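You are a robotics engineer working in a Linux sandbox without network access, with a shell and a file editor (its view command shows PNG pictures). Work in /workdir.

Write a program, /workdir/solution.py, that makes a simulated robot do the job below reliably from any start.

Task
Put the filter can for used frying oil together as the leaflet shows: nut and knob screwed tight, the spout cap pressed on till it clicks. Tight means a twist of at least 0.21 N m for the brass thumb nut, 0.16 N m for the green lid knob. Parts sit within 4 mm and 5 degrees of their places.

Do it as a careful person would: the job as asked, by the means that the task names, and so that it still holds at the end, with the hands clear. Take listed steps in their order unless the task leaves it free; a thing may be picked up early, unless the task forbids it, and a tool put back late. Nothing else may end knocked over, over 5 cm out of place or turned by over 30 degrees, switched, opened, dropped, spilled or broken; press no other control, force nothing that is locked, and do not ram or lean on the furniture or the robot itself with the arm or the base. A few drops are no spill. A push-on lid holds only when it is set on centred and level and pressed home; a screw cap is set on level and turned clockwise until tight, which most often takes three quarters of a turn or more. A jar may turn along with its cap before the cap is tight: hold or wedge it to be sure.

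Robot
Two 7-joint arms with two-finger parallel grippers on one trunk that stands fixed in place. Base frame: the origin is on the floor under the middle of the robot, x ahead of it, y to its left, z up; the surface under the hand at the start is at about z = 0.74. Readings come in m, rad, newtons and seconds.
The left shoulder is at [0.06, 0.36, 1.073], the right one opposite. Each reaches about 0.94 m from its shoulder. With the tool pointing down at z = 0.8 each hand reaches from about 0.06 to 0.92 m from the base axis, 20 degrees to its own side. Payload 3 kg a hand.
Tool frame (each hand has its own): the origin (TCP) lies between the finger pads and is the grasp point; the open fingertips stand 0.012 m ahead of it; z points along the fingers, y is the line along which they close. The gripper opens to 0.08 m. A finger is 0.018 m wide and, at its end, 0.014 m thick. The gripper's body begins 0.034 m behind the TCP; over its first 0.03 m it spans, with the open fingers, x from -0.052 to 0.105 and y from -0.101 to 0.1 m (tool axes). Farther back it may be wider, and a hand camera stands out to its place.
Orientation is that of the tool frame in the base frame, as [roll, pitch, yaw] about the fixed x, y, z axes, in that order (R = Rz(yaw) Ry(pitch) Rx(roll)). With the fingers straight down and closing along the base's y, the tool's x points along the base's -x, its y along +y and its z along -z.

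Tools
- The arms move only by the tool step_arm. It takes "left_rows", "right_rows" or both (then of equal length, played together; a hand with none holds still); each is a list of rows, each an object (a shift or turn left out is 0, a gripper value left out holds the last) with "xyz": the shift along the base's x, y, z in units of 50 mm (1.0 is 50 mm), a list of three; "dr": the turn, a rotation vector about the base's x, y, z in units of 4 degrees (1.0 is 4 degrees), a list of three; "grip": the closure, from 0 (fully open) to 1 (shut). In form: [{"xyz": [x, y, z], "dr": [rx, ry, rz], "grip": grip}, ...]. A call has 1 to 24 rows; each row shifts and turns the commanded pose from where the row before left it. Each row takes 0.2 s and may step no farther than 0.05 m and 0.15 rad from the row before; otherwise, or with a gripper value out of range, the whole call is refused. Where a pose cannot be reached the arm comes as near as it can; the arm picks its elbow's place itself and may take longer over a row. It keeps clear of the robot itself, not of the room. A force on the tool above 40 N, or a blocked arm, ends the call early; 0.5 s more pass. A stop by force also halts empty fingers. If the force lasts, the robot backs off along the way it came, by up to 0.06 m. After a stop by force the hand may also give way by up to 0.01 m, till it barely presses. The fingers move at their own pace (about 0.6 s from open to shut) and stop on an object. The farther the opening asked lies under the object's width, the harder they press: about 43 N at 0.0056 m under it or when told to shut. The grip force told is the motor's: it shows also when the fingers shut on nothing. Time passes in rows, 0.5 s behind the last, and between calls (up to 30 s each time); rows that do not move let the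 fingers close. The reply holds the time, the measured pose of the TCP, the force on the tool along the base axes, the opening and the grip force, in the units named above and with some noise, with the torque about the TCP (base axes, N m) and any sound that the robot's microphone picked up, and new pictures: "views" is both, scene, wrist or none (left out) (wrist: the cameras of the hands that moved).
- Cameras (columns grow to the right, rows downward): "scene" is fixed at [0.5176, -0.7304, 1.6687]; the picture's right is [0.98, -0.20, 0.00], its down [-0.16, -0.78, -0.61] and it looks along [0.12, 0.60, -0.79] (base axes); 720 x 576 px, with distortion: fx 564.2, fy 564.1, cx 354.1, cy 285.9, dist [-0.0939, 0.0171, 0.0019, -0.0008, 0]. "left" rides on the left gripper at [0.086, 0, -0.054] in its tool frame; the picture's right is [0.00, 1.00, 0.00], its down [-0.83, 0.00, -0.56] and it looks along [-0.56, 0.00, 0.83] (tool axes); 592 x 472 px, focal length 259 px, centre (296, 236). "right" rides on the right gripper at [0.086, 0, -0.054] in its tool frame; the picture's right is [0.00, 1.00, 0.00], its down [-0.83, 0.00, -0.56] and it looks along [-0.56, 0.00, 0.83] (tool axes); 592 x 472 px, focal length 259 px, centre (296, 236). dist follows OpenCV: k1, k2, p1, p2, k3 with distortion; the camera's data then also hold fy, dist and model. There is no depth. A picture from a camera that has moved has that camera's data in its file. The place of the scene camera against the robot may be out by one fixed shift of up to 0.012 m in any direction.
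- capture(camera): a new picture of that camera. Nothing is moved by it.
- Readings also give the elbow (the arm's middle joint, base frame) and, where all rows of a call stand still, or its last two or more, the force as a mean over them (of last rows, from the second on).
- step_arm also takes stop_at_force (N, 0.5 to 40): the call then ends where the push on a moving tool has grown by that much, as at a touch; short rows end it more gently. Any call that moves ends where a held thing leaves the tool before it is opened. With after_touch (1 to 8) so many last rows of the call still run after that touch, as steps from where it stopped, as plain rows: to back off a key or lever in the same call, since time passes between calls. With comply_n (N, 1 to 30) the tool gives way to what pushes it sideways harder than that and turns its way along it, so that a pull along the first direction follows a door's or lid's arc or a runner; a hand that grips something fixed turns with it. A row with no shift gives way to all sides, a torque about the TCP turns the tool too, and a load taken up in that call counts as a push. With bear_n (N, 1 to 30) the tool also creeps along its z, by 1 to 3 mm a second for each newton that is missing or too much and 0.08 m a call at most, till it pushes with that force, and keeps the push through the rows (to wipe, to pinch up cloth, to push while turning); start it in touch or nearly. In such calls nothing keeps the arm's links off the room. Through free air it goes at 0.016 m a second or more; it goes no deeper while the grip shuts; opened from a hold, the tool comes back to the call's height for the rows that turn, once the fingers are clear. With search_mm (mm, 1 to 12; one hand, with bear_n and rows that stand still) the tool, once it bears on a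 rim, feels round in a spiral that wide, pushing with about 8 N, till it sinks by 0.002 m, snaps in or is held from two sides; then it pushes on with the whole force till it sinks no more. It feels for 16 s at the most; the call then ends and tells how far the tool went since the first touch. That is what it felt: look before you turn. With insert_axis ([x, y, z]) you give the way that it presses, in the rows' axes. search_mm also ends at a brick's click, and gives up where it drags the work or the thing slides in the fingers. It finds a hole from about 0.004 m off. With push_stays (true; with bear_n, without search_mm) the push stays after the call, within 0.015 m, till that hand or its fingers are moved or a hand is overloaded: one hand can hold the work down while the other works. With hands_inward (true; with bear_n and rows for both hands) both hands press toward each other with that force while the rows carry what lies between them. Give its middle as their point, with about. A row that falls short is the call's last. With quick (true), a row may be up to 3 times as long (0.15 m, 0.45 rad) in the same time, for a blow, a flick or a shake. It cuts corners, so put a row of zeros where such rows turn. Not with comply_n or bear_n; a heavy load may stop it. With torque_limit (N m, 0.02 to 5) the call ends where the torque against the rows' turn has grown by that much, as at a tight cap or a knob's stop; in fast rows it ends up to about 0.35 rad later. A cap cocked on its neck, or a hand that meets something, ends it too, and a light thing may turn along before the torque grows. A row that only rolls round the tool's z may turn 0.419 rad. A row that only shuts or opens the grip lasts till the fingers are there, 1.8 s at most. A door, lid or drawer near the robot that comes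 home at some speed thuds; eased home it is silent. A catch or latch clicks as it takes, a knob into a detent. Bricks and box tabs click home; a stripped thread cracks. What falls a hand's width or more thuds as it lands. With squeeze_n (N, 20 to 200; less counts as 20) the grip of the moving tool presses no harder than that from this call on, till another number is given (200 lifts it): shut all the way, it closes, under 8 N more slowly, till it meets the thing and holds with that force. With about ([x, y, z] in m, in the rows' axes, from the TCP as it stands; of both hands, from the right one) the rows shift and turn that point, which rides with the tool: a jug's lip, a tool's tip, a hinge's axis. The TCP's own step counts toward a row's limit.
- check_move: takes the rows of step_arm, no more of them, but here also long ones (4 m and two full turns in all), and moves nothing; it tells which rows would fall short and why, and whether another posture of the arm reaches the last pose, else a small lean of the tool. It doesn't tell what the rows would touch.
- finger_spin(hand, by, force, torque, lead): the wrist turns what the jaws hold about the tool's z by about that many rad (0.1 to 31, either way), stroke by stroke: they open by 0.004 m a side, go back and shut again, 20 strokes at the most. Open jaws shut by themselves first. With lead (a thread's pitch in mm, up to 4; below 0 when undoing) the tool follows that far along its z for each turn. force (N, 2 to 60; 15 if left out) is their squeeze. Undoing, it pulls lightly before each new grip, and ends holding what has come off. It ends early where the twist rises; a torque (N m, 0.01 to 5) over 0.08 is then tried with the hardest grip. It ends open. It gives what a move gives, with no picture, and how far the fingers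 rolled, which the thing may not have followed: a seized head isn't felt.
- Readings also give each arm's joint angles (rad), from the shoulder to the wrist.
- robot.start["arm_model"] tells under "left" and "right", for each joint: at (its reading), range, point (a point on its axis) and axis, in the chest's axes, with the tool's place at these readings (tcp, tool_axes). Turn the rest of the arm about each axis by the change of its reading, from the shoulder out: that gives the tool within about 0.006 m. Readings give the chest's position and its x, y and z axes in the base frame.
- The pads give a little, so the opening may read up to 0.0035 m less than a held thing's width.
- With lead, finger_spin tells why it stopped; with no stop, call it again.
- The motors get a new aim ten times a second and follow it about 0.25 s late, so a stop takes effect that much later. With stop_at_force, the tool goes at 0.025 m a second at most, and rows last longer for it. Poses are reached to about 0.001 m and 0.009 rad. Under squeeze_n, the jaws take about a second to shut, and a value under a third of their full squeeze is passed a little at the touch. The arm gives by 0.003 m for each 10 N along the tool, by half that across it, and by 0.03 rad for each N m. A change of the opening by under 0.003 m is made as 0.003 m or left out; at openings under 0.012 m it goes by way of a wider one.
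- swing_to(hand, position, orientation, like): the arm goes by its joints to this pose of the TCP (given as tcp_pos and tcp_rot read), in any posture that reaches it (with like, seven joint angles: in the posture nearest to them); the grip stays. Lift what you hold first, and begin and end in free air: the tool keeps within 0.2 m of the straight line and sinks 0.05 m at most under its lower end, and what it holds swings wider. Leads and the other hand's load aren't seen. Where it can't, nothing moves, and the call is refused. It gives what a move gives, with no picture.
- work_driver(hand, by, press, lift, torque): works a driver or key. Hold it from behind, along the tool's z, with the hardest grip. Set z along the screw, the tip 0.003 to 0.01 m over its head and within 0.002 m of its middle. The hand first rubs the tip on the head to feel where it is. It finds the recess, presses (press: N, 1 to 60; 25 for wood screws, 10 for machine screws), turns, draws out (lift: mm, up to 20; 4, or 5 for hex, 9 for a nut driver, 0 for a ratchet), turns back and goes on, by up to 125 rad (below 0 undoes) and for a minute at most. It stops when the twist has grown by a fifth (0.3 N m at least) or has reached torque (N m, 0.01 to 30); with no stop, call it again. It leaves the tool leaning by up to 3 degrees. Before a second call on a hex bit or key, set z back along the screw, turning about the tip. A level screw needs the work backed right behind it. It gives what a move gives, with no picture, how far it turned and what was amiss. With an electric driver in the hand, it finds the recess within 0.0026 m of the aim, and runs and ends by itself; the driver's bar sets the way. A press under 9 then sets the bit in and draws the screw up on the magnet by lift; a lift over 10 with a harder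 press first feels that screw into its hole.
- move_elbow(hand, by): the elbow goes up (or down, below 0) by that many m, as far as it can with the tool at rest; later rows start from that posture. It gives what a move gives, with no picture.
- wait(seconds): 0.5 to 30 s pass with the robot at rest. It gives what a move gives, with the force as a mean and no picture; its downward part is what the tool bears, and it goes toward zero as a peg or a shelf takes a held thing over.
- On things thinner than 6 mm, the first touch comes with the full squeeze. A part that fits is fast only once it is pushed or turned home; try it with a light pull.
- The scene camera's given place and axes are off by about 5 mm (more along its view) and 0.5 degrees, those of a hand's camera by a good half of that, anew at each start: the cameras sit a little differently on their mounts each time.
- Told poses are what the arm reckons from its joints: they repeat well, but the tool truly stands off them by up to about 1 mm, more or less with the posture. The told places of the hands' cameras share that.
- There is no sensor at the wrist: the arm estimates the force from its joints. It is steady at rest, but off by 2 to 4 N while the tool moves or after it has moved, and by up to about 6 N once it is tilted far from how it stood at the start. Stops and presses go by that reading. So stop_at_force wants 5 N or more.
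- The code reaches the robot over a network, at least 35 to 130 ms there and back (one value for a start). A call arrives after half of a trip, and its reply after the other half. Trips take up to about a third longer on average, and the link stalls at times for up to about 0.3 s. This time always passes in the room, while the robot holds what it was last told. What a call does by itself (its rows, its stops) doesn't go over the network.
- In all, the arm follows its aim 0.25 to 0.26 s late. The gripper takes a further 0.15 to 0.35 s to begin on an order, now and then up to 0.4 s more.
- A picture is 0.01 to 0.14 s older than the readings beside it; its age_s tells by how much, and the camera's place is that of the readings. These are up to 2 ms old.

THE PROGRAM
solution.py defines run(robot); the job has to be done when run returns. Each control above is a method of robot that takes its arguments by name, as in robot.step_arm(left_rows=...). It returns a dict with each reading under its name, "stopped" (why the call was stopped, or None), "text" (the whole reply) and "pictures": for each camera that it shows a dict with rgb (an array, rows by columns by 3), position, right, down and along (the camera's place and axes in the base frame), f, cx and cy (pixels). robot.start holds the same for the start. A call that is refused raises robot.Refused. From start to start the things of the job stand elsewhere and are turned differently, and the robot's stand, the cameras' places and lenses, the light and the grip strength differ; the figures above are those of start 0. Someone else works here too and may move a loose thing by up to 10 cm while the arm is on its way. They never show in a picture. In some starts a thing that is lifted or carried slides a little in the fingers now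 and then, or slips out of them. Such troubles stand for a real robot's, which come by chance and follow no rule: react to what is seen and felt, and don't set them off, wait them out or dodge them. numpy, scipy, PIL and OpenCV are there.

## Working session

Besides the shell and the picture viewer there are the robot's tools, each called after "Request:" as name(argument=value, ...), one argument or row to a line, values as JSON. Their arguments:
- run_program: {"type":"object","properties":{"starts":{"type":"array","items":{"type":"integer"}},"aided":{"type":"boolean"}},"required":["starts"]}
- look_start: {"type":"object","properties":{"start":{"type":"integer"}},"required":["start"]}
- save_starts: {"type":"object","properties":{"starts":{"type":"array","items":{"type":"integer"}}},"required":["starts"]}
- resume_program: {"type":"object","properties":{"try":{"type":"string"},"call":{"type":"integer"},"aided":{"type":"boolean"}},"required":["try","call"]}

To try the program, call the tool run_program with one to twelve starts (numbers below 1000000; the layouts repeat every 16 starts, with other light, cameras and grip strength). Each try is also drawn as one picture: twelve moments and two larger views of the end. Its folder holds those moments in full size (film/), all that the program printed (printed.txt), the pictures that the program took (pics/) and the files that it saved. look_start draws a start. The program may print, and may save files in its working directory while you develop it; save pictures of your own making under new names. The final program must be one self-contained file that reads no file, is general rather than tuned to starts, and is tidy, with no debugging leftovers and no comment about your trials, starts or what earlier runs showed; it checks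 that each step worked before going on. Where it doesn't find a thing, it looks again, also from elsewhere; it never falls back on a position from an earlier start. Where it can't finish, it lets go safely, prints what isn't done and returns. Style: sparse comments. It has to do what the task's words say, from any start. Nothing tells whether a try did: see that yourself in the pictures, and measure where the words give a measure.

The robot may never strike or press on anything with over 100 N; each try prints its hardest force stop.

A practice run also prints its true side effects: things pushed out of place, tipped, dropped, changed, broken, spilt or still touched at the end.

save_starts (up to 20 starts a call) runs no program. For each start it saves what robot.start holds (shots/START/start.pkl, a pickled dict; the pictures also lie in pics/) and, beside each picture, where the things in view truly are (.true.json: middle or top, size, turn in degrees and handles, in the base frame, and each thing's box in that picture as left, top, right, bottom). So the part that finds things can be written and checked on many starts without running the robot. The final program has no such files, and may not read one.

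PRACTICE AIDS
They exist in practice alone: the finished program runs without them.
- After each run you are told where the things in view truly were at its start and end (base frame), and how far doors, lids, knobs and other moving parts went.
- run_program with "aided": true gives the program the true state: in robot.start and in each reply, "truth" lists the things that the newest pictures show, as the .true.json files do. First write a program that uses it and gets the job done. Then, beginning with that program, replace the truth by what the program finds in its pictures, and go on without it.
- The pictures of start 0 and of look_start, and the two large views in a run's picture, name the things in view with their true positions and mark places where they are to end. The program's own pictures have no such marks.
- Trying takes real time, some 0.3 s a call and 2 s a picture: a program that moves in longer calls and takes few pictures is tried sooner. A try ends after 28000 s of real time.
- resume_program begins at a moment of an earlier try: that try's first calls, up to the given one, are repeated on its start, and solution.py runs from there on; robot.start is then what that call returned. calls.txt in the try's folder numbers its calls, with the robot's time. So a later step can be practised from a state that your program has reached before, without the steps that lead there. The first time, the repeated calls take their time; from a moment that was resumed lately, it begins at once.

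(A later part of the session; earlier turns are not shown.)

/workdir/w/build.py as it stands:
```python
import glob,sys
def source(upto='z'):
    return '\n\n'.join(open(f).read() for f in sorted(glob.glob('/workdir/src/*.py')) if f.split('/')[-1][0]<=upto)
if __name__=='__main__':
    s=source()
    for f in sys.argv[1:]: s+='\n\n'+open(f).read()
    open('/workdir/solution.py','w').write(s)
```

View /workdir/runs/050_start112/film.png

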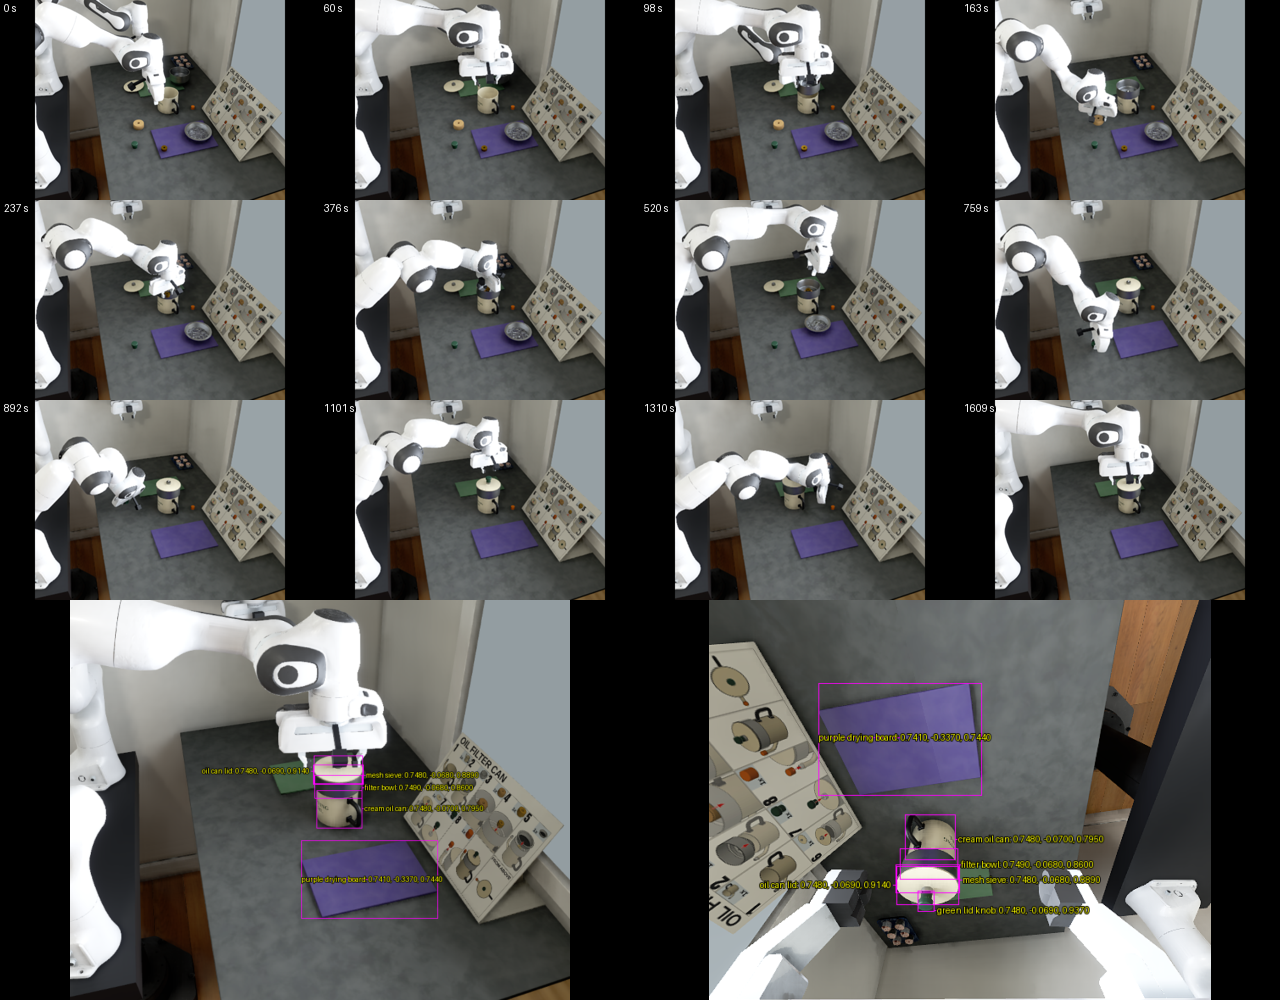

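```bash
cd /workdir && ls runs/050_start112 runs/050_start112/* | head -30; for s in 112 113 114 117; do echo "== $s"; f=$(find runs/050_start$s -name dbg.txt); tail -22 $f | cut -c1-240; done
```

```text
runs/050_start112/calls.txt
runs/050_start112/dbg.pkl
runs/050_start112/dbg.txt
runs/050_start112/film.png
runs/050_start112/printed.txt
runs/050_start112/solution.py

runs/050_start112:
calls.txt
dbg.pkl
dbg.txt
film
film.png
pics
printed.txt
solution.py

runs/050_start112/film:
00_0s.png
01_60s.png
02_98s.png
03_163s.png
04_237s.png
05_376s.png
06_520s.png
07_759s.png
08_892s.png
09_1101s.png
10_1310s.png
11_1609s.png
== 112
[1500 c758 v120 r1383]   FITTED cap
[1500 c758 v120 r1383] CENTRE_LID 
[1511 c763 v122 r1389]   level lid [680.6  -6.7 895.2] at [680.6  -6.6 913.7] tilt 0.1 q [0.78, 0.8]
[1511 c763 v122 r1390]   level can [678.5  -7.8 740.3] at [678.4  -7.8 795.3] tilt 0.0 q [0.87, 0.78]
[1511 c763 v122 r1390] REACH_SCREW KNOB
[1511 c763 v122 r1390]   plan left lean 0 cost 1.1
[1538 c782 v124 r1406]   level lid [679.   -7.2 895. ] at [678.9  -7.2 913.5] tilt 0.2 q [0.79, 0.78]
[1538 c782 v124 r1406]   level can [678.5  -7.9 739.2] at [678.6  -7.9 794.2] tilt 0.1 q [0.78, 0.87]
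[1538 c782 v124 r1406] SLIDE_CAN 
[1551 c789 v124 r1412]   elbow right [ 317.  -361.8 1274. ]
[1557 c792 v125 r1415]   elbow right [ 339. -359. 1242.]
[1558 c793 v126 r1416]   level lid [680.1  -7.6 896.4] at [680.1  -7.6 914.9] tilt 0.2 q [0.86, 0.83]
[1558 c793 v126 r1417]   spout 105 False
[1558 c793 v126 r1417] TAKE_HANDLE RIGHT
[1568 c797 v126 r1422]   elbow right [ 306.  -384.  1286.9]
[1584 c809 v126 r1431]   clasp 13.9
[1592 c812 v126 r1441] CENTRE_LID 
[1597 c815 v126 r1444]   elbow right [ 337.1 -383.1 1244.9]
[1604 c818 v127 r1448]   elbow right [ 199.1 -355.  1368. ]
[1604 c819 v128 r1449]   level lid [748.8 -69.6 896. ] at [748.7 -69.6 914.5] tilt 0.3 q [0.73, 0.67]
[1604 c819 v128 r1449]   level can [749.  -68.9 740.8] at [749.2 -68.7 795.8] tilt 0.3 q [0.73, 0.85]
[1609 c820 v128 r1451] END bowl | cartridge | nut | sieve | lid | knob | cap cpu 229 elbow y max 0.372
== 113
[1466 c679 v108 r1387]   level spout [568.9 211.1 830.9] at [568.9 211.  839.4] tilt 0.2 q [0.52]
[1477 c688 v108 r1411]   lowered to [0.6 0.5 1.2] F [-1.5 -0.8  3.5]
[1482 c692 v108 r1424]   >> heard: snap
[1484 c693 v108 r1427]   pressed [569.5 211.9 850.6] [-4.6 -0.5 13.7] [-0.5 -2.9  1.2]
[1495 c698 v108 r1439] CHECK_FITTED LEFT CAP
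[1504 c702 v110 r1444]   FITTED cap
[1504 c702 v110 r1444] CENTRE_LID 
[1515 c707 v112 r1450]   level lid [567.2 105.  895.2] at [567.2 105.1 913.7] tilt 0.2 q [0.75, 0.73]
[1515 c707 v112 r1451]   level can [565.1 106.1 738.7] at [565.  106.1 793.7] tilt 0.2 q [0.81, 0.71]
[1515 c707 v112 r1451] REACH_SCREW KNOB
[1515 c707 v112 r1451]   plan left lean 0 cost 1.1
[1546 c728 v114 r1469]   level lid [565.4 106.1 895.2] at [565.4 106.2 913.7] tilt 0.2 q [0.81, 0.6]
[1546 c728 v114 r1469]   level can [565.  106.4 738.9] at [564.9 106.3 793.9] tilt 0.2 q [0.72, 0.81]
[1546 c728 v114 r1469] SLIDE_CAN 
[1563 c736 v116 r1479]   level lid [565.7 106.2 895.5] at [565.6 106.2 914. ] tilt 0.5 q [0.86, 0.82]
[1563 c736 v116 r1479]   spout 87 False
[1563 c736 v116 r1479] TAKE_HANDLE RIGHT
[1588 c750 v116 r1492]   clasp 13.9
[1598 c754 v116 r1508] CENTRE_LID 
[1614 c760 v118 r1517]   level lid [664.9  18.8 895.1] at [665.   18.8 913.6] tilt 0.1 q [0.68, 0.71]
[1614 c760 v118 r1517]   level can [665.3  20.2 739.1] at [665.2  20.3 794.1] tilt 0.1 q [0.74, 0.79]
[1619 c763 v118 r1519] END bowl | cartridge | nut | sieve | lid | knob | cap cpu 293 elbow y max 0.374
== 114
[1302 c639 v93 r1194]   FITTED cap
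[1302 c639 v93 r1194] CENTRE_LID 
[1320 c648 v95 r1206]   level lid [708.3 -42.4 895.4] at [708.3 -42.4 913.9] tilt 0.1 q [0.72, 0.76]
[1320 c648 v95 r1206]   level can [706.7 -43.8 739.7] at [706.7 -43.8 794.7] tilt 0.0 q [0.8, 0.86]
[1320 c648 v95 r1206] REACH_SCREW KNOB
[1320 c648 v95 r1206]   plan right lean 0 cost 1.1
[1350 c666 v96 r1222]   elbow right [ 218.1 -240.  1332.1]
[1350 c667 v97 r1223]   level lid [706.7 -43.6 895.5] at [706.7 -43.6 914. ] tilt 0.0 q [0.75, 0.68]
[1350 c667 v97 r1223]   level can [707.1 -43.5 739.5] at [707.2 -43.6 794.5] tilt 0.1 q [0.75, 0.83]
[1350 c667 v97 r1223] SLIDE_CAN 
[1359 c672 v99 r1228]   level lid [706.6 -43.9 896. ] at [706.5 -43.9 914.5] tilt 0.4 q [0.82, 0.87]
[1359 c672 v99 r1228]   spout 94 False
[1359 c672 v99 r1228] TAKE_HANDLE RIGHT
[1378 c683 v99 r1241]   clasp 13.9
[1383 c686 v99 r1249] CENTRE_LID 
[1394 c691 v101 r1257]   level lid [685.6 -73.4 895.2] at [685.5 -73.5 913.7] tilt 0.2 q [0.7, 0.79]
[1394 c691 v101 r1257]   level can [682.4 -72.5 739.5] at [682.5 -72.3 794.5] tilt 0.2 q [0.79, 0.83]
[1394 c691 v101 r1257] REACH_SCREW KNOB
[1394 c691 v101 r1257]   plan right lean 0 cost 1.1
[1424 c712 v103 r1275]   level lid [682.6 -72.3 895.4] at [682.6 -72.3 913.9] tilt 0.1 q [0.77, 0.75]
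[1424 c712 v103 r1276]   level can [682.2 -71.9 739.2] at [682.3 -71.8 794.2] tilt 0.1 q [0.76, 0.79]
[1428 c713 v103 r1278] END bowl | cartridge | nut | sieve | lid | knob | cap cpu 154 elbow y max 0.3671
== 117
[1248 c599 v93 r1095]   loose at [481.6  54.6 749. ] tilt 0.0 q [0.78, 0.8]
[1248 c599 v93 r1096]   plan left lean -25 cost 4.0
[1260 c603 v94 r1103]   loose at [481.7  54.6 749. ] tilt 0.0 q [0.75, 0.82, 0.79]
[1272 c614 v96 r1112]   load hold [ 3.3 -0.   6.3] -25.1 seen [ 6.1 -0.1  4.1] -23.4 true None tilt 0.3/None q 0.64 op 21.4 F 20.2
[1272 c614 v96 r1112] PUT_IN LEFT
[1279 c616 v96 r1118] TAKE_HANDLE RIGHT
[1301 c630 v96 r1139]   clasp 13.8
[1302 c631 v97 r1142]   load hold [ 3.3 -0.   6.3] -25.1 seen [ 6.1 -0.1  4.1] -23.4 true None tilt 0.3/None q 0.5 op 21.4 F 20.1
[1302 c631 v97 r1142]   level spout [653.  108.8 830.9] at [653.  108.8 839.4] tilt 0.1 q [0.39]
[1311 c638 v97 r1164]   lowered to [ 0.3 -0.8  1.3] F [ 0.1 -1.6  2.3]
[1316 c642 v97 r1175]   >> heard: snap
[1317 c643 v97 r1177]   pressed [653.2 107.9 852. ] [-2.6 -1.4 12.2] [-0.8  1.4 -2. ]
[1327 c648 v97 r1188] CHECK_FITTED LEFT CAP
[1335 c652 v99 r1194]   FITTED cap
[1335 c652 v99 r1194] CENTRE_LID 
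[1346 c657 v101 r1201]   level lid [654.    4.3 894.7] at [653.9   4.3 913.2] tilt 0.1 q [0.68, 0.72]
[1346 c657 v101 r1201]   level can [652.1   3.6 738.3] at [652.1   3.4 793.3] tilt 0.3 q [0.81, 0.75]
[1346 c657 v101 r1201] REACH_SCREW KNOB
[1346 c657 v101 r1201]   plan left lean 0 cost 1.1
[1371 c674 v103 r1217]   level lid [652.    3.7 894.9] at [652.    3.7 913.4] tilt 0.2 q [0.76, 0.71]
[1371 c674 v103 r1217]   level can [652.2   3.8 739.2] at [652.2   3.8 794.2] tilt 0.0 q [0.76, 0.82]
[1377 c677 v103 r1220] END bowl | cartridge | nut | sieve | lid | knob | cap cpu 138 elbow y max 0.3662
```

```bash
cd /workdir && python w/build.py && cp solution.py w/final_c.py && python -m pyflakes solution.py 2>&1 | head; grep -nE "open\(|pickle|truth|debug|TODO|start [0-9]" solution.py; awk 'length>120' solution.py | wc -l; diff w/final_b.py solution.py
```

```text
python3.13: No module named pyflakes
0
1386c1386
<         self.fastened, self.sightings, self.misses = set(), {}, 0
---
>         self.fastened, self.sightings, self.misses, self.slid = set(), {}, 0, 0 * UP
1652,1658c1652,1654
<     def make_room(self, part):
<         """Slides the can by its handle to the nearest place at which the part can be taken and put in."""
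<         scene, planner = self.scene, self.planner()
<         shift = planner.freeing_shift(part)
<         if shift is None:
<             raise Lost(f"neither hand can take the {part.name}")
<         arm = self.use(planner.slide(shift)[0])
---
>     def slide_can(self, shift):
>         scene = self.scene
>         arm = self.use(self.planner().slide(shift)[0])
1664a1661
>         self.slid = self.slid + flat(arm.p - start)
1666a1664,1675
>     def make_room(self, part):
>         """Slides the can by its handle to the nearest place at which the part can be taken and put in."""
>         shift = self.planner().freeing_shift(part)
>         if shift is None:
>             raise Lost(f"neither hand can take the {part.name}")
>         self.slide_can(shift)
> 
>     def way_back(self):
>         """The shift that undoes as much as may be of the can's sliding; None if there is no need or no way."""
>         shifts = [-share * self.slid for share in (1, 0.85, 0.7, 0.55) if norm(self.slid) > 0.03]
>         return next(filter(self.planner().slide, shifts), None)
> 
1955c1964,1966
<                 if not scene.due():
---
>                 if scene.due():
>                     self.fit_part(scene.due())
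>                 else:
1957,1958c1968,1971
<                     return True
<                 self.fit_part(scene.due())
---
>                     shift = self.way_back()
>                     if shift is None or tries[None] > 5:
>                         return True
>                     self.slide_can(shift)
1980a1994,1995
>     if norm(job.slid) > 0.05:
>         print("Not done: sliding the can back to where it stood")
```

Request:
run_program(
  starts=[124,125,126,127,128,129,130,131,132,133,134,135],
)

```text
start 124: the program ran to its end; ended at 1024 s after 512 calls; force stops 0; side effects: none; picture: runs/051_start124/film.png
truly, at the start (base frame, m): cream oil can middle [0.65, 0.123, 0.795], turned -87.0 degrees; filter bowl middle [0.718, 0.458, 0.786], turned 51.0 degrees; filter cartridge middle [0.778, 0.182, 0.754], turned 81.0 degrees; mesh sieve middle [0.711, -0.18, 0.761], turned -90.0 degrees; oil can lid middle [0.464, 0.316, 0.763], turned 144.0 degrees; brass thumb nut middle [0.535, -0.183, 0.757], turned 90.0 degrees; green lid knob middle [0.598, -0.089, 0.763], turned 133.0 degrees; spout cap middle [0.406, -0.229, 0.749], turned 149.0 degrees; green drying board middle [0.653, 0.366, 0.744], turned -96.0 degrees; purple drying board middle [0.655, -0.128, 0.744], turned -90.0 degrees
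truly, at the end (base frame, m): cream oil can middle [0.653, 0.124, 0.795], turned -92.0 degrees; filter bowl middle [0.652, 0.126, 0.86], turned 135.0 degrees; mesh sieve middle [0.653, 0.125, 0.889], turned -81.0 degrees; oil can lid middle [0.653, 0.125, 0.914], turned -21.0 degrees; green lid knob middle [0.653, 0.125, 0.937], turned 158.0 degrees; spout cap middle [0.656, 0.231, 0.845], turned 179.0 degrees; green drying board middle [0.653, 0.366, 0.744], turned -96.0 degrees
cartridge: the cartridge is not where it was
The can is put together.

start 125: the program ran to its end; ended at 1418 s after 696 calls; force stops 0; side effects: none; picture: runs/051_start125/film.png
truly, at the start (base frame, m): cream oil can middle [0.703, 0.077, 0.795], turned -90.0 degrees; filter bowl middle [0.914, 0.147, 0.78], turned -60.0 degrees; filter cartridge middle [0.459, -0.109, 0.754], turned 2.0 degrees; mesh sieve middle [0.783, -0.178, 0.761], turned 90.0 degrees; oil can lid middle [0.609, 0.325, 0.766], turned 146.0 degrees; brass thumb nut middle [0.585, -0.233, 0.757], turned 90.0 degrees; green lid knob middle [0.564, -0.299, 0.755], turned -117.0 degrees; spout cap middle [0.699, -0.057, 0.751], turned -177.0 degrees; purple drying board middle [0.705, -0.178, 0.744], turned -90.0 degrees; green drying board middle [0.709, 0.304, 0.744], turned -90.0 degrees; filter can leaflet middle [0.981, -0.185, 0.873], turned -91.0 degrees
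truly, at the end (base frame, m): cream oil can middle [0.707, 0.08, 0.795], turned -91.0 degrees; filter bowl middle [0.708, 0.082, 0.86], turned -41.0 degrees; mesh sieve middle [0.707, 0.081, 0.889], turned 133.0 degrees; oil can lid middle [0.707, 0.081, 0.914], turned 15.0 degrees; green lid knob middle [0.707, 0.081, 0.937], turned -113.0 degrees; spout cap middle [0.708, 0.186, 0.845], turned 131.0 degrees; green drying board middle [0.709, 0.304, 0.744], turned -90.0 degrees
cap: the cap slipped out of the fingers
The can is put together.

start 126: the program ran to its end; ended at 1277 s after 668 calls; force stops 0; side effects: none; picture: runs/051_start126/film.png
truly, at the start (base frame, m): cream oil can middle [0.681, -0.036, 0.795], turned -96.0 degrees; filter bowl middle [0.822, 0.28, 0.788], turned -91.0 degrees; filter cartridge middle [0.464, -0.153, 0.754], turned -4.0 degrees; mesh sieve middle [0.748, -0.262, 0.761], turned -164.0 degrees; oil can lid middle [0.572, 0.196, 0.766], turned -91.0 degrees; brass thumb nut middle [0.585, -0.333, 0.757], turned 90.0 degrees; green lid knob middle [0.633, -0.431, 0.755], turned -94.0 degrees; spout cap middle [0.815, -0.373, 0.757], turned 6.0 degrees; purple drying board middle [0.705, -0.278, 0.744], turned -90.0 degrees; green drying board middle [0.681, 0.214, 0.744], turned -82.0 degrees
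truly, at the end (base frame, m): cream oil can middle [0.685, -0.036, 0.795], turned -92.0 degrees; filter bowl middle [0.686, -0.035, 0.86], turned -167.0 degrees; mesh sieve middle [0.685, -0.035, 0.889], turned -164.0 degrees; oil can lid middle [0.685, -0.035, 0.914], turned 100.0 degrees; green lid knob middle [0.685, -0.035, 0.937], turned -41.0 degrees; spout cap middle [0.689, 0.07, 0.845], turned -76.0 degrees; purple drying board middle [0.705, -0.278, 0.744], turned -90.0 degrees
cartridge: the cartridge slipped out of the fingers
cap: the cap stops short of its place
The can is put together.

start 127: the program ran to its end; ended at 1115 s after 570 calls; force stops 1, the hardest at 40 N; side effects: none; picture: runs/051_start127/film.png
truly, at the start (base frame, m): cream oil can middle [0.646, 0.143, 0.795], turned -93.0 degrees; filter bowl middle [0.825, 0.199, 0.78], turned 152.0 degrees; filter cartridge middle [0.418, -0.264, 0.754], turned -162.0 degrees; mesh sieve middle [0.643, -0.095, 0.761], turned 3.0 degrees; oil can lid middle [0.711, 0.44, 0.766], turned -141.0 degrees; brass thumb nut middle [0.535, -0.183, 0.757], turned 90.0 degrees; green lid knob middle [0.742, -0.248, 0.755], turned -147.0 degrees; spout cap middle [0.362, -0.036, 0.749], turned -74.0 degrees; purple drying board middle [0.655, -0.128, 0.744], turned -90.0 degrees; filter can leaflet middle [0.929, -0.15, 0.873], turned -89.0 degrees; green drying board middle [0.671, 0.39, 0.744], turned -88.0 degrees
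truly, at the end (base frame, m): cream oil can middle [0.648, 0.142, 0.795], turned -92.0 degrees; filter bowl middle [0.648, 0.144, 0.86], turned 15.0 degrees; mesh sieve middle [0.648, 0.143, 0.889], turned -39.0 degrees; oil can lid middle [0.649, 0.143, 0.914], turned 149.0 degrees; green lid knob middle [0.649, 0.143, 0.937], turned 0.0 degrees; spout cap middle [0.652, 0.248, 0.845], turned 15.0 degrees; green drying board middle [0.671, 0.39, 0.744], turned -88.0 degrees
The can is put together.

start 128: the program ran to its end; ended at 2001 s after 945 calls; force stops 0; side effects: none; picture: runs/051_start128/film.png
truly, at the start (base frame, m): cream oil can middle [0.743, -0.071, 0.795], turned -77.0 degrees; filter bowl middle [0.904, 0.17, 0.788], turned -109.0 degrees; filter cartridge middle [0.54, -0.184, 0.754], turned -167.0 degrees; mesh sieve middle [0.819, -0.338, 0.761], turned 89.0 degrees; oil can lid middle [0.594, 0.2, 0.764], turned 18.0 degrees; brass thumb nut middle [0.621, -0.39, 0.757], turned 89.0 degrees; green lid knob middle [0.489, -0.324, 0.755], turned 9.0 degrees; spout cap middle [0.883, -0.121, 0.749], turned 72.0 degrees; green drying board middle [0.76, 0.162, 0.744], turned -90.0 degrees; purple drying board middle [0.741, -0.337, 0.744], turned -91.0 degrees
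truly, at the end (base frame, m): cream oil can middle [0.747, -0.069, 0.795], turned -71.0 degrees; filter bowl middle [0.747, -0.067, 0.86], turned 170.0 degrees; mesh sieve middle [0.746, -0.068, 0.889], turned 110.0 degrees; oil can lid middle [0.746, -0.068, 0.914], turned 8.0 degrees; green lid knob middle [0.746, -0.068, 0.937], turned -165.0 degrees; spout cap middle [0.713, 0.032, 0.845], turned 48.0 degrees; purple drying board middle [0.741, -0.337, 0.744], turned -91.0 degrees
cartridge: the cartridge slipped out of the fingers
nut: the nut slipped out of the fingers
knob: the knob slipped out of the fingers
cap: the can had to be moved for the cap
The can is put together.

start 129: the program ran to its end; ended at 1459 s after 743 calls; force stops 0; side effects: none; picture: runs/051_start129/film.png
truly, at the start (base frame, m): cream oil can middle [0.664, 0.018, 0.795], turned -87.0 degrees; filter bowl middle [0.754, 0.272, 0.788], turned 95.0 degrees; filter cartridge middle [0.486, -0.157, 0.759], turned 34.0 degrees; mesh sieve middle [0.731, -0.246, 0.761], turned 87.0 degrees; oil can lid middle [0.459, 0.267, 0.764], turned -162.0 degrees; brass thumb nut middle [0.531, -0.291, 0.757], turned 87.0 degrees; green lid knob middle [0.622, -0.242, 0.763], turned -51.0 degrees; spout cap middle [0.792, -0.019, 0.749], turned 157.0 degrees; purple drying board middle [0.653, -0.242, 0.744], turned -93.0 degrees; green drying board middle [0.63, 0.268, 0.744], turned -95.0 degrees; filter can leaflet middle [0.93, -0.248, 0.873], turned -90.0 degrees
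truly, at the end (base frame, m): cream oil can middle [0.662, 0.019, 0.795], turned -76.0 degrees; filter bowl middle [0.663, 0.021, 0.86], turned -85.0 degrees; mesh sieve middle [0.663, 0.02, 0.889], turned 57.0 degrees; oil can lid middle [0.662, 0.02, 0.914], turned -149.0 degrees; green lid knob middle [0.662, 0.02, 0.937], turned -155.0 degrees; spout cap middle [0.637, 0.122, 0.845], turned -2.0 degrees; green drying board middle [0.63, 0.268, 0.744], turned -95.0 degrees; purple drying board middle [0.653, -0.242, 0.744], turned -93.0 degrees
bowl: the bowl slipped out of the fingers
knob: the knob slipped out of the fingers
cap: the can had to be moved for the cap
The can is put together.

start 130: the program ran to its end; ended at 1418 s after 704 calls; force stops 0; side effects: none; picture: runs/051_start130/film.png
truly, at the start (base frame, m): cream oil can middle [0.669, -0.076, 0.795], turned -85.0 degrees; filter bowl middle [0.759, 0.202, 0.788], turned -112.0 degrees; filter cartridge middle [0.439, -0.206, 0.754], turned 158.0 degrees; mesh sieve middle [0.716, -0.453, 0.76], turned -121.0 degrees; oil can lid middle [0.531, 0.16, 0.766], turned -167.0 degrees; brass thumb nut middle [0.527, -0.391, 0.757], turned 89.0 degrees; green lid knob middle [0.5, -0.461, 0.755], turned -8.0 degrees; spout cap middle [0.565, -0.226, 0.751], turned -9.0 degrees; purple drying board middle [0.649, -0.339, 0.744], turned -91.0 degrees
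truly, at the end (base frame, m): cream oil can middle [0.673, -0.072, 0.795], turned -82.0 degrees; filter bowl middle [0.673, -0.069, 0.86], turned 66.0 degrees; mesh sieve middle [0.674, -0.07, 0.889], turned -54.0 degrees; oil can lid middle [0.674, -0.07, 0.914], turned 23.0 degrees; green lid knob middle [0.674, -0.07, 0.937], turned -175.0 degrees; spout cap middle [0.658, 0.033, 0.845], turned -9.0 degrees; purple drying board middle [0.649, -0.339, 0.744], turned -91.0 degrees; filter can leaflet middle [0.927, -0.367, 0.873], turned -89.0 degrees
cap: the can had to be moved for the cap
The can is put together.

start 131: the program ran to its end; ended at 1101 s after 559 calls; force stops 0; side effects: none; picture: runs/051_start131/film.png
truly, at the start (base frame, m): cream oil can middle [0.7, -0.028, 0.795], turned -90.0 degrees; filter bowl middle [0.843, 0.248, 0.788], turned -105.0 degrees; filter cartridge middle [0.536, -0.258, 0.759], turned 85.0 degrees; mesh sieve middle [0.782, -0.267, 0.761], turned 94.0 degrees; oil can lid middle [0.653, 0.257, 0.766], turned 33.0 degrees; brass thumb nut middle [0.588, -0.335, 0.757], turned 94.0 degrees; green lid knob middle [0.644, -0.199, 0.763], turned -156.0 degrees; spout cap middle [0.507, -0.143, 0.749], turned -165.0 degrees; green drying board middle [0.71, 0.199, 0.744], turned -91.0 degrees; purple drying board middle [0.704, -0.272, 0.744], turned -86.0 degrees
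truly, at the end (base frame, m): cream oil can middle [0.703, -0.027, 0.795], turned -90.0 degrees; filter bowl middle [0.705, -0.025, 0.86], turned 110.0 degrees; mesh sieve middle [0.703, -0.025, 0.889], turned 95.0 degrees; oil can lid middle [0.703, -0.026, 0.914], turned -1.0 degrees; green lid knob middle [0.703, -0.026, 0.937], turned -128.0 degrees; spout cap middle [0.702, 0.079, 0.845], turned -133.0 degrees; purple drying board middle [0.704, -0.272, 0.744], turned -86.0 degrees
cartridge: the cartridge slipped out of the fingers
The can is put together.

start 132: the program ran to its end; ended at 2386 s after 1137 calls; force stops 0; side effects: none; picture: runs/051_start132/film.png
truly, at the start (base frame, m): cream oil can middle [0.661, -0.034, 0.795], turned -87.0 degrees; filter bowl middle [0.773, 0.249, 0.788], turned 44.0 degrees; filter cartridge middle [0.494, -0.078, 0.754], turned 89.0 degrees; mesh sieve middle [0.73, -0.366, 0.761], turned 3.0 degrees; oil can lid middle [0.52, 0.208, 0.766], turned 164.0 degrees; brass thumb nut middle [0.535, -0.333, 0.757], turned 90.0 degrees; green lid knob middle [0.577, -0.451, 0.755], turned 129.0 degrees; spout cap middle [0.564, -0.1, 0.749], turned -159.0 degrees; purple drying board middle [0.655, -0.278, 0.744], turned -90.0 degrees; green drying board middle [0.626, 0.215, 0.744], turned -89.0 degrees
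truly, at the end (base frame, m): cream oil can middle [0.672, -0.031, 0.795], turned -86.0 degrees; filter bowl middle [0.674, -0.029, 0.86], turned -130.0 degrees; mesh sieve middle [0.673, -0.03, 0.889], turned 30.0 degrees; oil can lid middle [0.672, -0.03, 0.914], turned -149.0 degrees; green lid knob middle [0.672, -0.03, 0.937], turned -150.0 degrees; spout cap middle [0.664, 0.075, 0.845], turned -39.0 degrees; purple drying board middle [0.655, -0.278, 0.744], turned -90.0 degrees; green drying board middle [0.626, 0.215, 0.744], turned -89.0 degrees; filter can leaflet middle [0.924, -0.316, 0.873], turned -92.0 degrees
cartridge: the cartridge slipped out of the fingers
nut: the nut is not where it was
nut: the nut slipped out of the fingers
lid: the lid slipped out of the fingers
lid: the lid slides in the fingers
lid: the grip on the lid is wrong
lid: the grip on the lid is wrong
cap: the cap slipped out of the fingers
cap: the can had to be moved for the cap
The can is put together.

start 133: the program ran to its end; ended at 1308 s after 646 calls; force stops 0; side effects: none; picture: runs/051_start133/film.png
truly, at the start (base frame, m): cream oil can middle [0.65, -0.028, 0.795], turned -90.0 degrees; filter bowl middle [0.768, 0.275, 0.788], turned 167.0 degrees; filter cartridge middle [0.503, 0.05, 0.754], turned -134.0 degrees; mesh sieve middle [0.733, -0.278, 0.761], turned 90.0 degrees; oil can lid middle [0.832, 0.031, 0.758], turned -67.0 degrees; brass thumb nut middle [0.535, -0.333, 0.757], turned 90.0 degrees; green lid knob middle [0.609, -0.395, 0.755], turned -140.0 degrees; spout cap middle [0.772, -0.15, 0.749], turned 172.0 degrees; green drying board middle [0.655, 0.212, 0.744], turned -90.0 degrees; purple drying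 board middle [0.655, -0.278, 0.744], turned -90.0 degrees
truly, at the end (base frame, m): cream oil can middle [0.652, -0.027, 0.795], turned -91.0 degrees; filter bowl middle [0.653, -0.025, 0.86], turned -49.0 degrees; mesh sieve middle [0.652, -0.025, 0.889], turned 93.0 degrees; oil can lid middle [0.652, -0.025, 0.914], turned 119.0 degrees; green lid knob middle [0.652, -0.025, 0.937], turned 135.0 degrees; spout cap middle [0.653, 0.079, 0.845], turned 116.0 degrees; purple drying board middle [0.655, -0.278, 0.744], turned -90.0 degrees; green drying board middle [0.655, 0.212, 0.744], turned -90.0 degrees
cartridge: the cartridge slipped out of the fingers
The can is put together.

start 134: the program ran to its end; ended at 1017 s after 506 calls; force stops 0; side effects: none; picture: runs/051_start134/film.png
truly, at the start (base frame, m): cream oil can middle [0.707, 0.076, 0.795], turned -90.0 degrees; filter bowl middle [0.838, 0.295, 0.788], turned 173.0 degrees; filter cartridge middle [0.415, -0.203, 0.754], turned -138.0 degrees; mesh sieve middle [0.757, -0.266, 0.761], turned 0.0 degrees; oil can lid middle [0.554, 0.215, 0.763], turned -88.0 degrees; brass thumb nut middle [0.585, -0.233, 0.757], turned 90.0 degrees; green lid knob middle [0.736, -0.146, 0.763], turned -145.0 degrees; spout cap middle [0.542, 0.029, 0.749], turned -106.0 degrees; green drying board middle [0.711, 0.319, 0.744], turned -92.0 degrees; purple drying board middle [0.705, -0.178, 0.744], turned -90.0 degrees
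truly, at the end (base frame, m): cream oil can middle [0.708, 0.077, 0.795], turned -91.0 degrees; filter bowl middle [0.709, 0.079, 0.86], turned 34.0 degrees; mesh sieve middle [0.708, 0.078, 0.889], turned -24.0 degrees; oil can lid middle [0.709, 0.079, 0.914], turned 157.0 degrees; green lid knob middle [0.709, 0.079, 0.937], turned -92.0 degrees; spout cap middle [0.71, 0.183, 0.845], turned 118.0 degrees; green drying board middle [0.711, 0.319, 0.744], turned -92.0 degrees
cartridge: the cartridge is not where it was
The can is put together.

start 135: the program ran to its end; ended at 1030 s after 539 calls; force stops 0; side effects: none; picture: runs/051_start135/film.png
truly, at the start (base frame, m): cream oil can middle [0.725, 0.01, 0.795], turned -92.0 degrees; filter bowl middle [0.832, 0.317, 0.788], turned -143.0 degrees; filter cartridge middle [0.869, -0.121, 0.759], turned -172.0 degrees; mesh sieve middle [0.814, -0.308, 0.761], turned -128.0 degrees; oil can lid middle [0.596, 0.284, 0.766], turned -122.0 degrees; brass thumb nut middle [0.63, -0.284, 0.757], turned 87.0 degrees; green lid knob middle [0.439, -0.132, 0.755], turned -78.0 degrees; spout cap middle [0.51, -0.101, 0.749], turned -146.0 degrees; purple drying board middle [0.752, -0.235, 0.744], turned -93.0 degrees; green drying board middle [0.752, 0.265, 0.744], turned -94.0 degrees
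truly, at the end (base frame, m): cream oil can middle [0.726, 0.011, 0.795], turned -93.0 degrees; filter bowl middle [0.727, 0.011, 0.86], turned 60.0 degrees; mesh sieve middle [0.726, 0.011, 0.889], turned -127.0 degrees; oil can lid middle [0.727, 0.012, 0.914], turned 179.0 degrees; green lid knob middle [0.727, 0.012, 0.937], turned 82.0 degrees; spout cap middle [0.732, 0.117, 0.845], turned -117.0 degrees; green drying board middle [0.752, 0.265, 0.744], turned -94.0 degrees
The can is put together.
```

```bash
cd /workdir && cat w/ends.py; python w/ends.py 051; head -5 runs/051_start127/calls.txt | cut -c1-250; grep -n -iE "40 N|force on|blocked|overload" runs/051_start127/calls.txt | cut -c1-300 | head; cat runs/051_start127/printed.txt
```

```text
import cv2,glob,os,sys,numpy as np
ims=[]
for r in sorted(glob.glob(f'/workdir/runs/{sys.argv[1]}_*')):
    fs=sorted(glob.glob(r+'/pics/*.png'),key=lambda f:int(os.path.basename(f).split('_')[0]))
    im=cv2.imread(fs[-2])[60:420,90:500].copy(); cv2.putText(im,r.split('start')[1],(5,25),0,.8,(0,255,255),2); ims.append(im)
while len(ims)%4: ims.append(ims[0]*0)
cv2.imwrite('/workdir/w/a.png',np.vstack([np.hstack(ims[i:i+4]) for i in range(0,len(ims),4)]))
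1 3.8 s step_arm
2 5.8 s step_arm
3 6.6 s step_arm
4 7.4 s step_arm
5 9.6 s step_arm
The can is put together.
```

View /workdir/w/a.png

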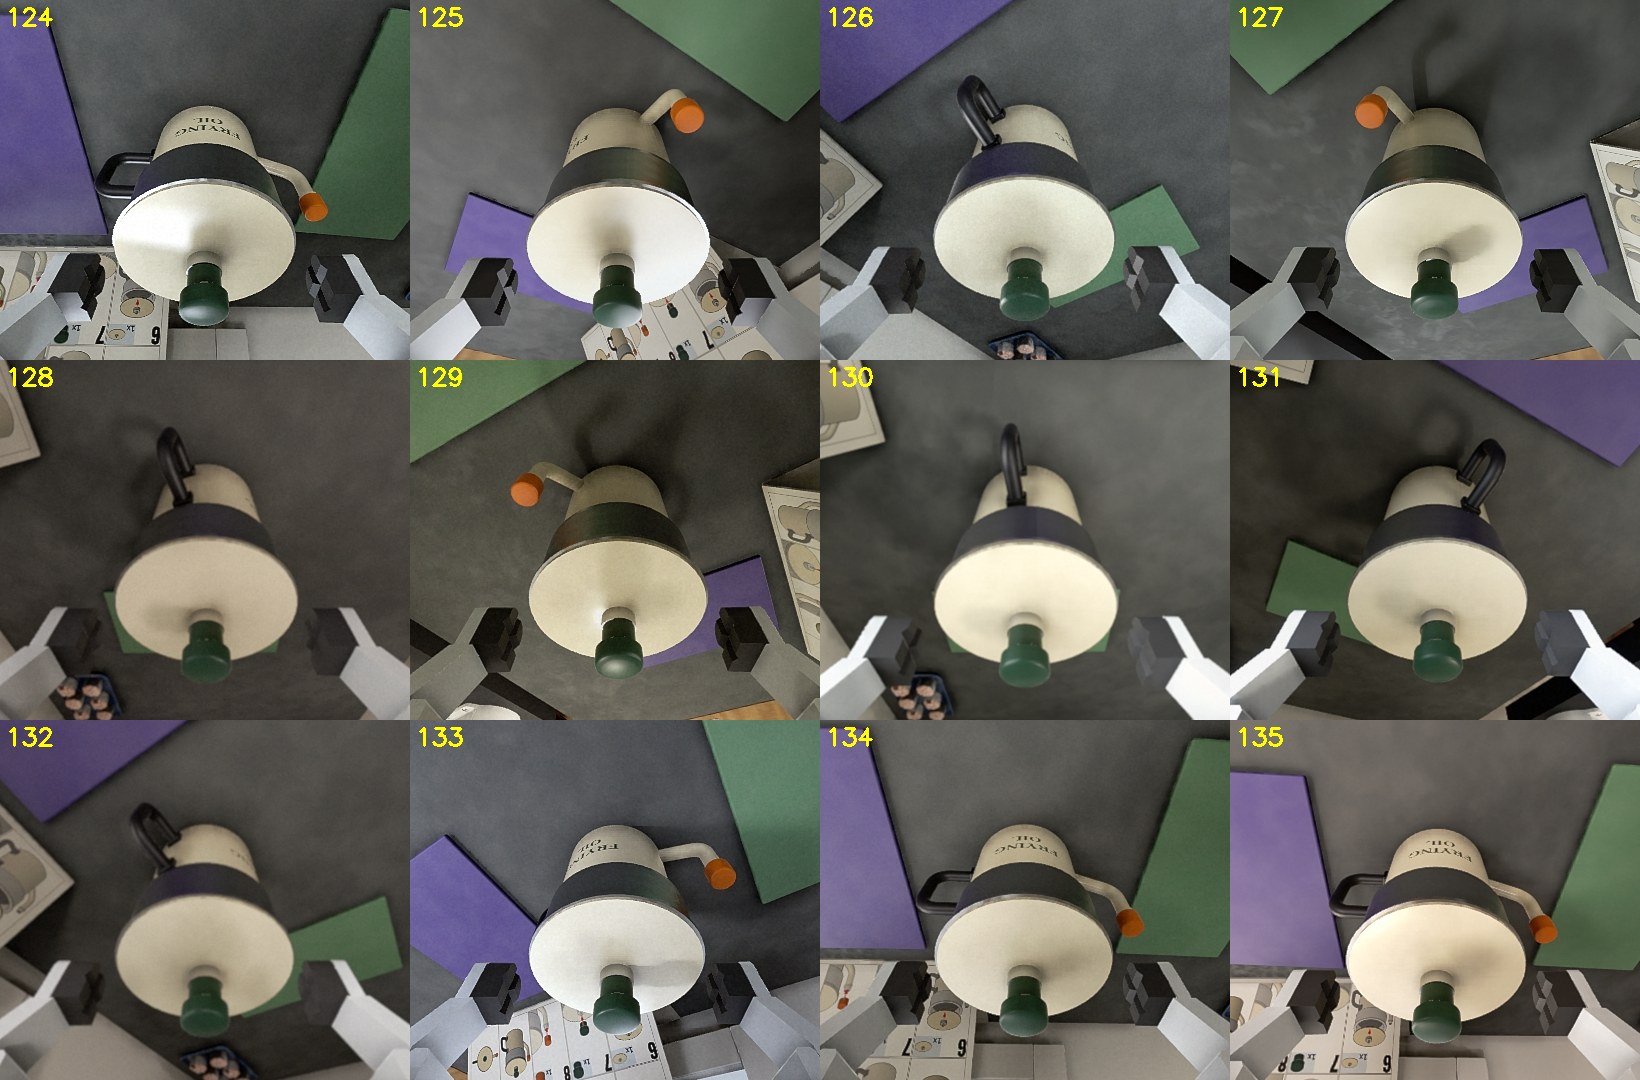

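```bash
cd /workdir && awk '{ $1="";$2="";$3=""; print }' runs/051_start127/calls.txt | sort | uniq -c | sort -rn | head -20; grep -n -v -E "s (step_arm|move_elbow)$" runs/051_start127/calls.txt | cut -c1-200 | head -40; ls runs/051_start127 runs/051_start127/film; cat w/resume.py
```

```text
    566    step_arm
      4    move_elbow
runs/051_start127:
calls.txt
film
film.png
pics
printed.txt
solution.py

runs/051_start127/film:
00_0s.png
01_35s.png
02_84s.png
03_121s.png
04_182s.png
05_266s.png
06_377s.png
07_530s.png
08_730s.png
09_857s.png
10_1003s.png
11_1115s.png
_PARTS = {p.name: p for p in STEPS + [CAN, SPOUT]}
def restore(robot, run, v):
    d = pickle.load(open(f'/workdir/runs/{run}/dbg.pkl', 'rb')); e = d['log'][min(v, len(d['log']) - 1)]
    r = _Robot(robot); r.start = dict(robot.start)
    f = {x['hand']: x for x in d['log']}
    r.start['pictures'] = {h: dict(f=f[h]['f'], cx=f[h]['centre'][0] + .5, cy=f[h]['centre'][1] + .5, rgb=np.zeros((472, 592, 3))) for h in SIDE}
    job = Job(r); sc = job.scene; job.calibrated = True
    for h in SIDE: job.arms[h].camera.shift, job.arms[h].camera.grey = d['cams'][h]
    sc.boards, sc.leaflet, sc.spout = d['boards'], d['leaflet'], e['spout']
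    sc.front, sc.right, sc.wall = d.get('table', (.23, -.6, .6))
    sc.poses = {_PARTS[k]: Pose(*p) for k, p in e['poses'].items()}; sc.fitted = [_PARTS[k] for k in e['fitted']]
    job.fastened = set(sc.fitted) & {NUT, KNOB, CAP}
    if e['load'] and job.arms[e['hand']].opening < .06 and job.arms[e['hand']].read('grip_force') > 10:
        job.arms[e['hand']].load = Load(_PARTS[e['load'][0]], Pose(*e['load'][1]), Pose(*e['load'][2]))
    return job
def resumed(body):
    def run(robot):
        try: body(robot)
        except Exception: print('CRASH'); _p(traceback.format_exc())
        _finish()
    return run
def go_on(job):
    done = job.work()
    job.withdraw(); print('done', done)
def true_pose(part, axis=UP):
    return Pose(np.array(_T[part]['centre']) - axis * part.height / 2, axis)
def overturn(job, part, name, spot, lean=30, by=125, z=.87):
    """test helper: picks the part and lets it go turned over"""
    sc = job.scene
    R0 = rot(lean * DEG * Y) @ rot(np.pi * UP) @ DOWN
    def plan(part):
        o = [(norm(rotvec(R @ R0.T)) + 5 * (hold.foot[1] * SIDE[name] < -.01), hold, R) for c, hold in holds(part, sc.poses[part]) for p, R in tool_poses(hold, sc.poses[part]) if strain(name, p, R) < 9]
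        c, hold, R = min(o, key=lambda o: o[0]); return Plan(c, name, hold, R)
    job.plan = plan; job.pick(part); del job.plan
    arm = job.arms[name]
    job.travel(arm, vec(*spot, .97), R0)
    arm.step([row(turn=-by * DEG / 24 * Y)] * 24)
    arm.step([row((z - .97) / 5 * UP)] * 5)
    _p('turned', _mm(arm.p), arm.R[:, 2])
    arm.grip(.08); arm.step([row(vec(-.012, 0, .012))] * 8); arm.step([row(turn=(by - lean) * DEG / 24 * Y)] * 24)
    job.travel(arm, vec(*spot, 1.05), DOWN); arm.look(); _p('landed', _T[part])
def portraits(job, part, name, n=2):
    arm = job.use(name); arm.grip(.08); _S['tag'] = 'portrait ' + part.name
    pose = job.scene.poses[part] = true_pose(part)
    for slant in (.4, 1.0)[:n]: job.look_at(arm, part, pose, slant)
    _p('portrait', _T[part])
```

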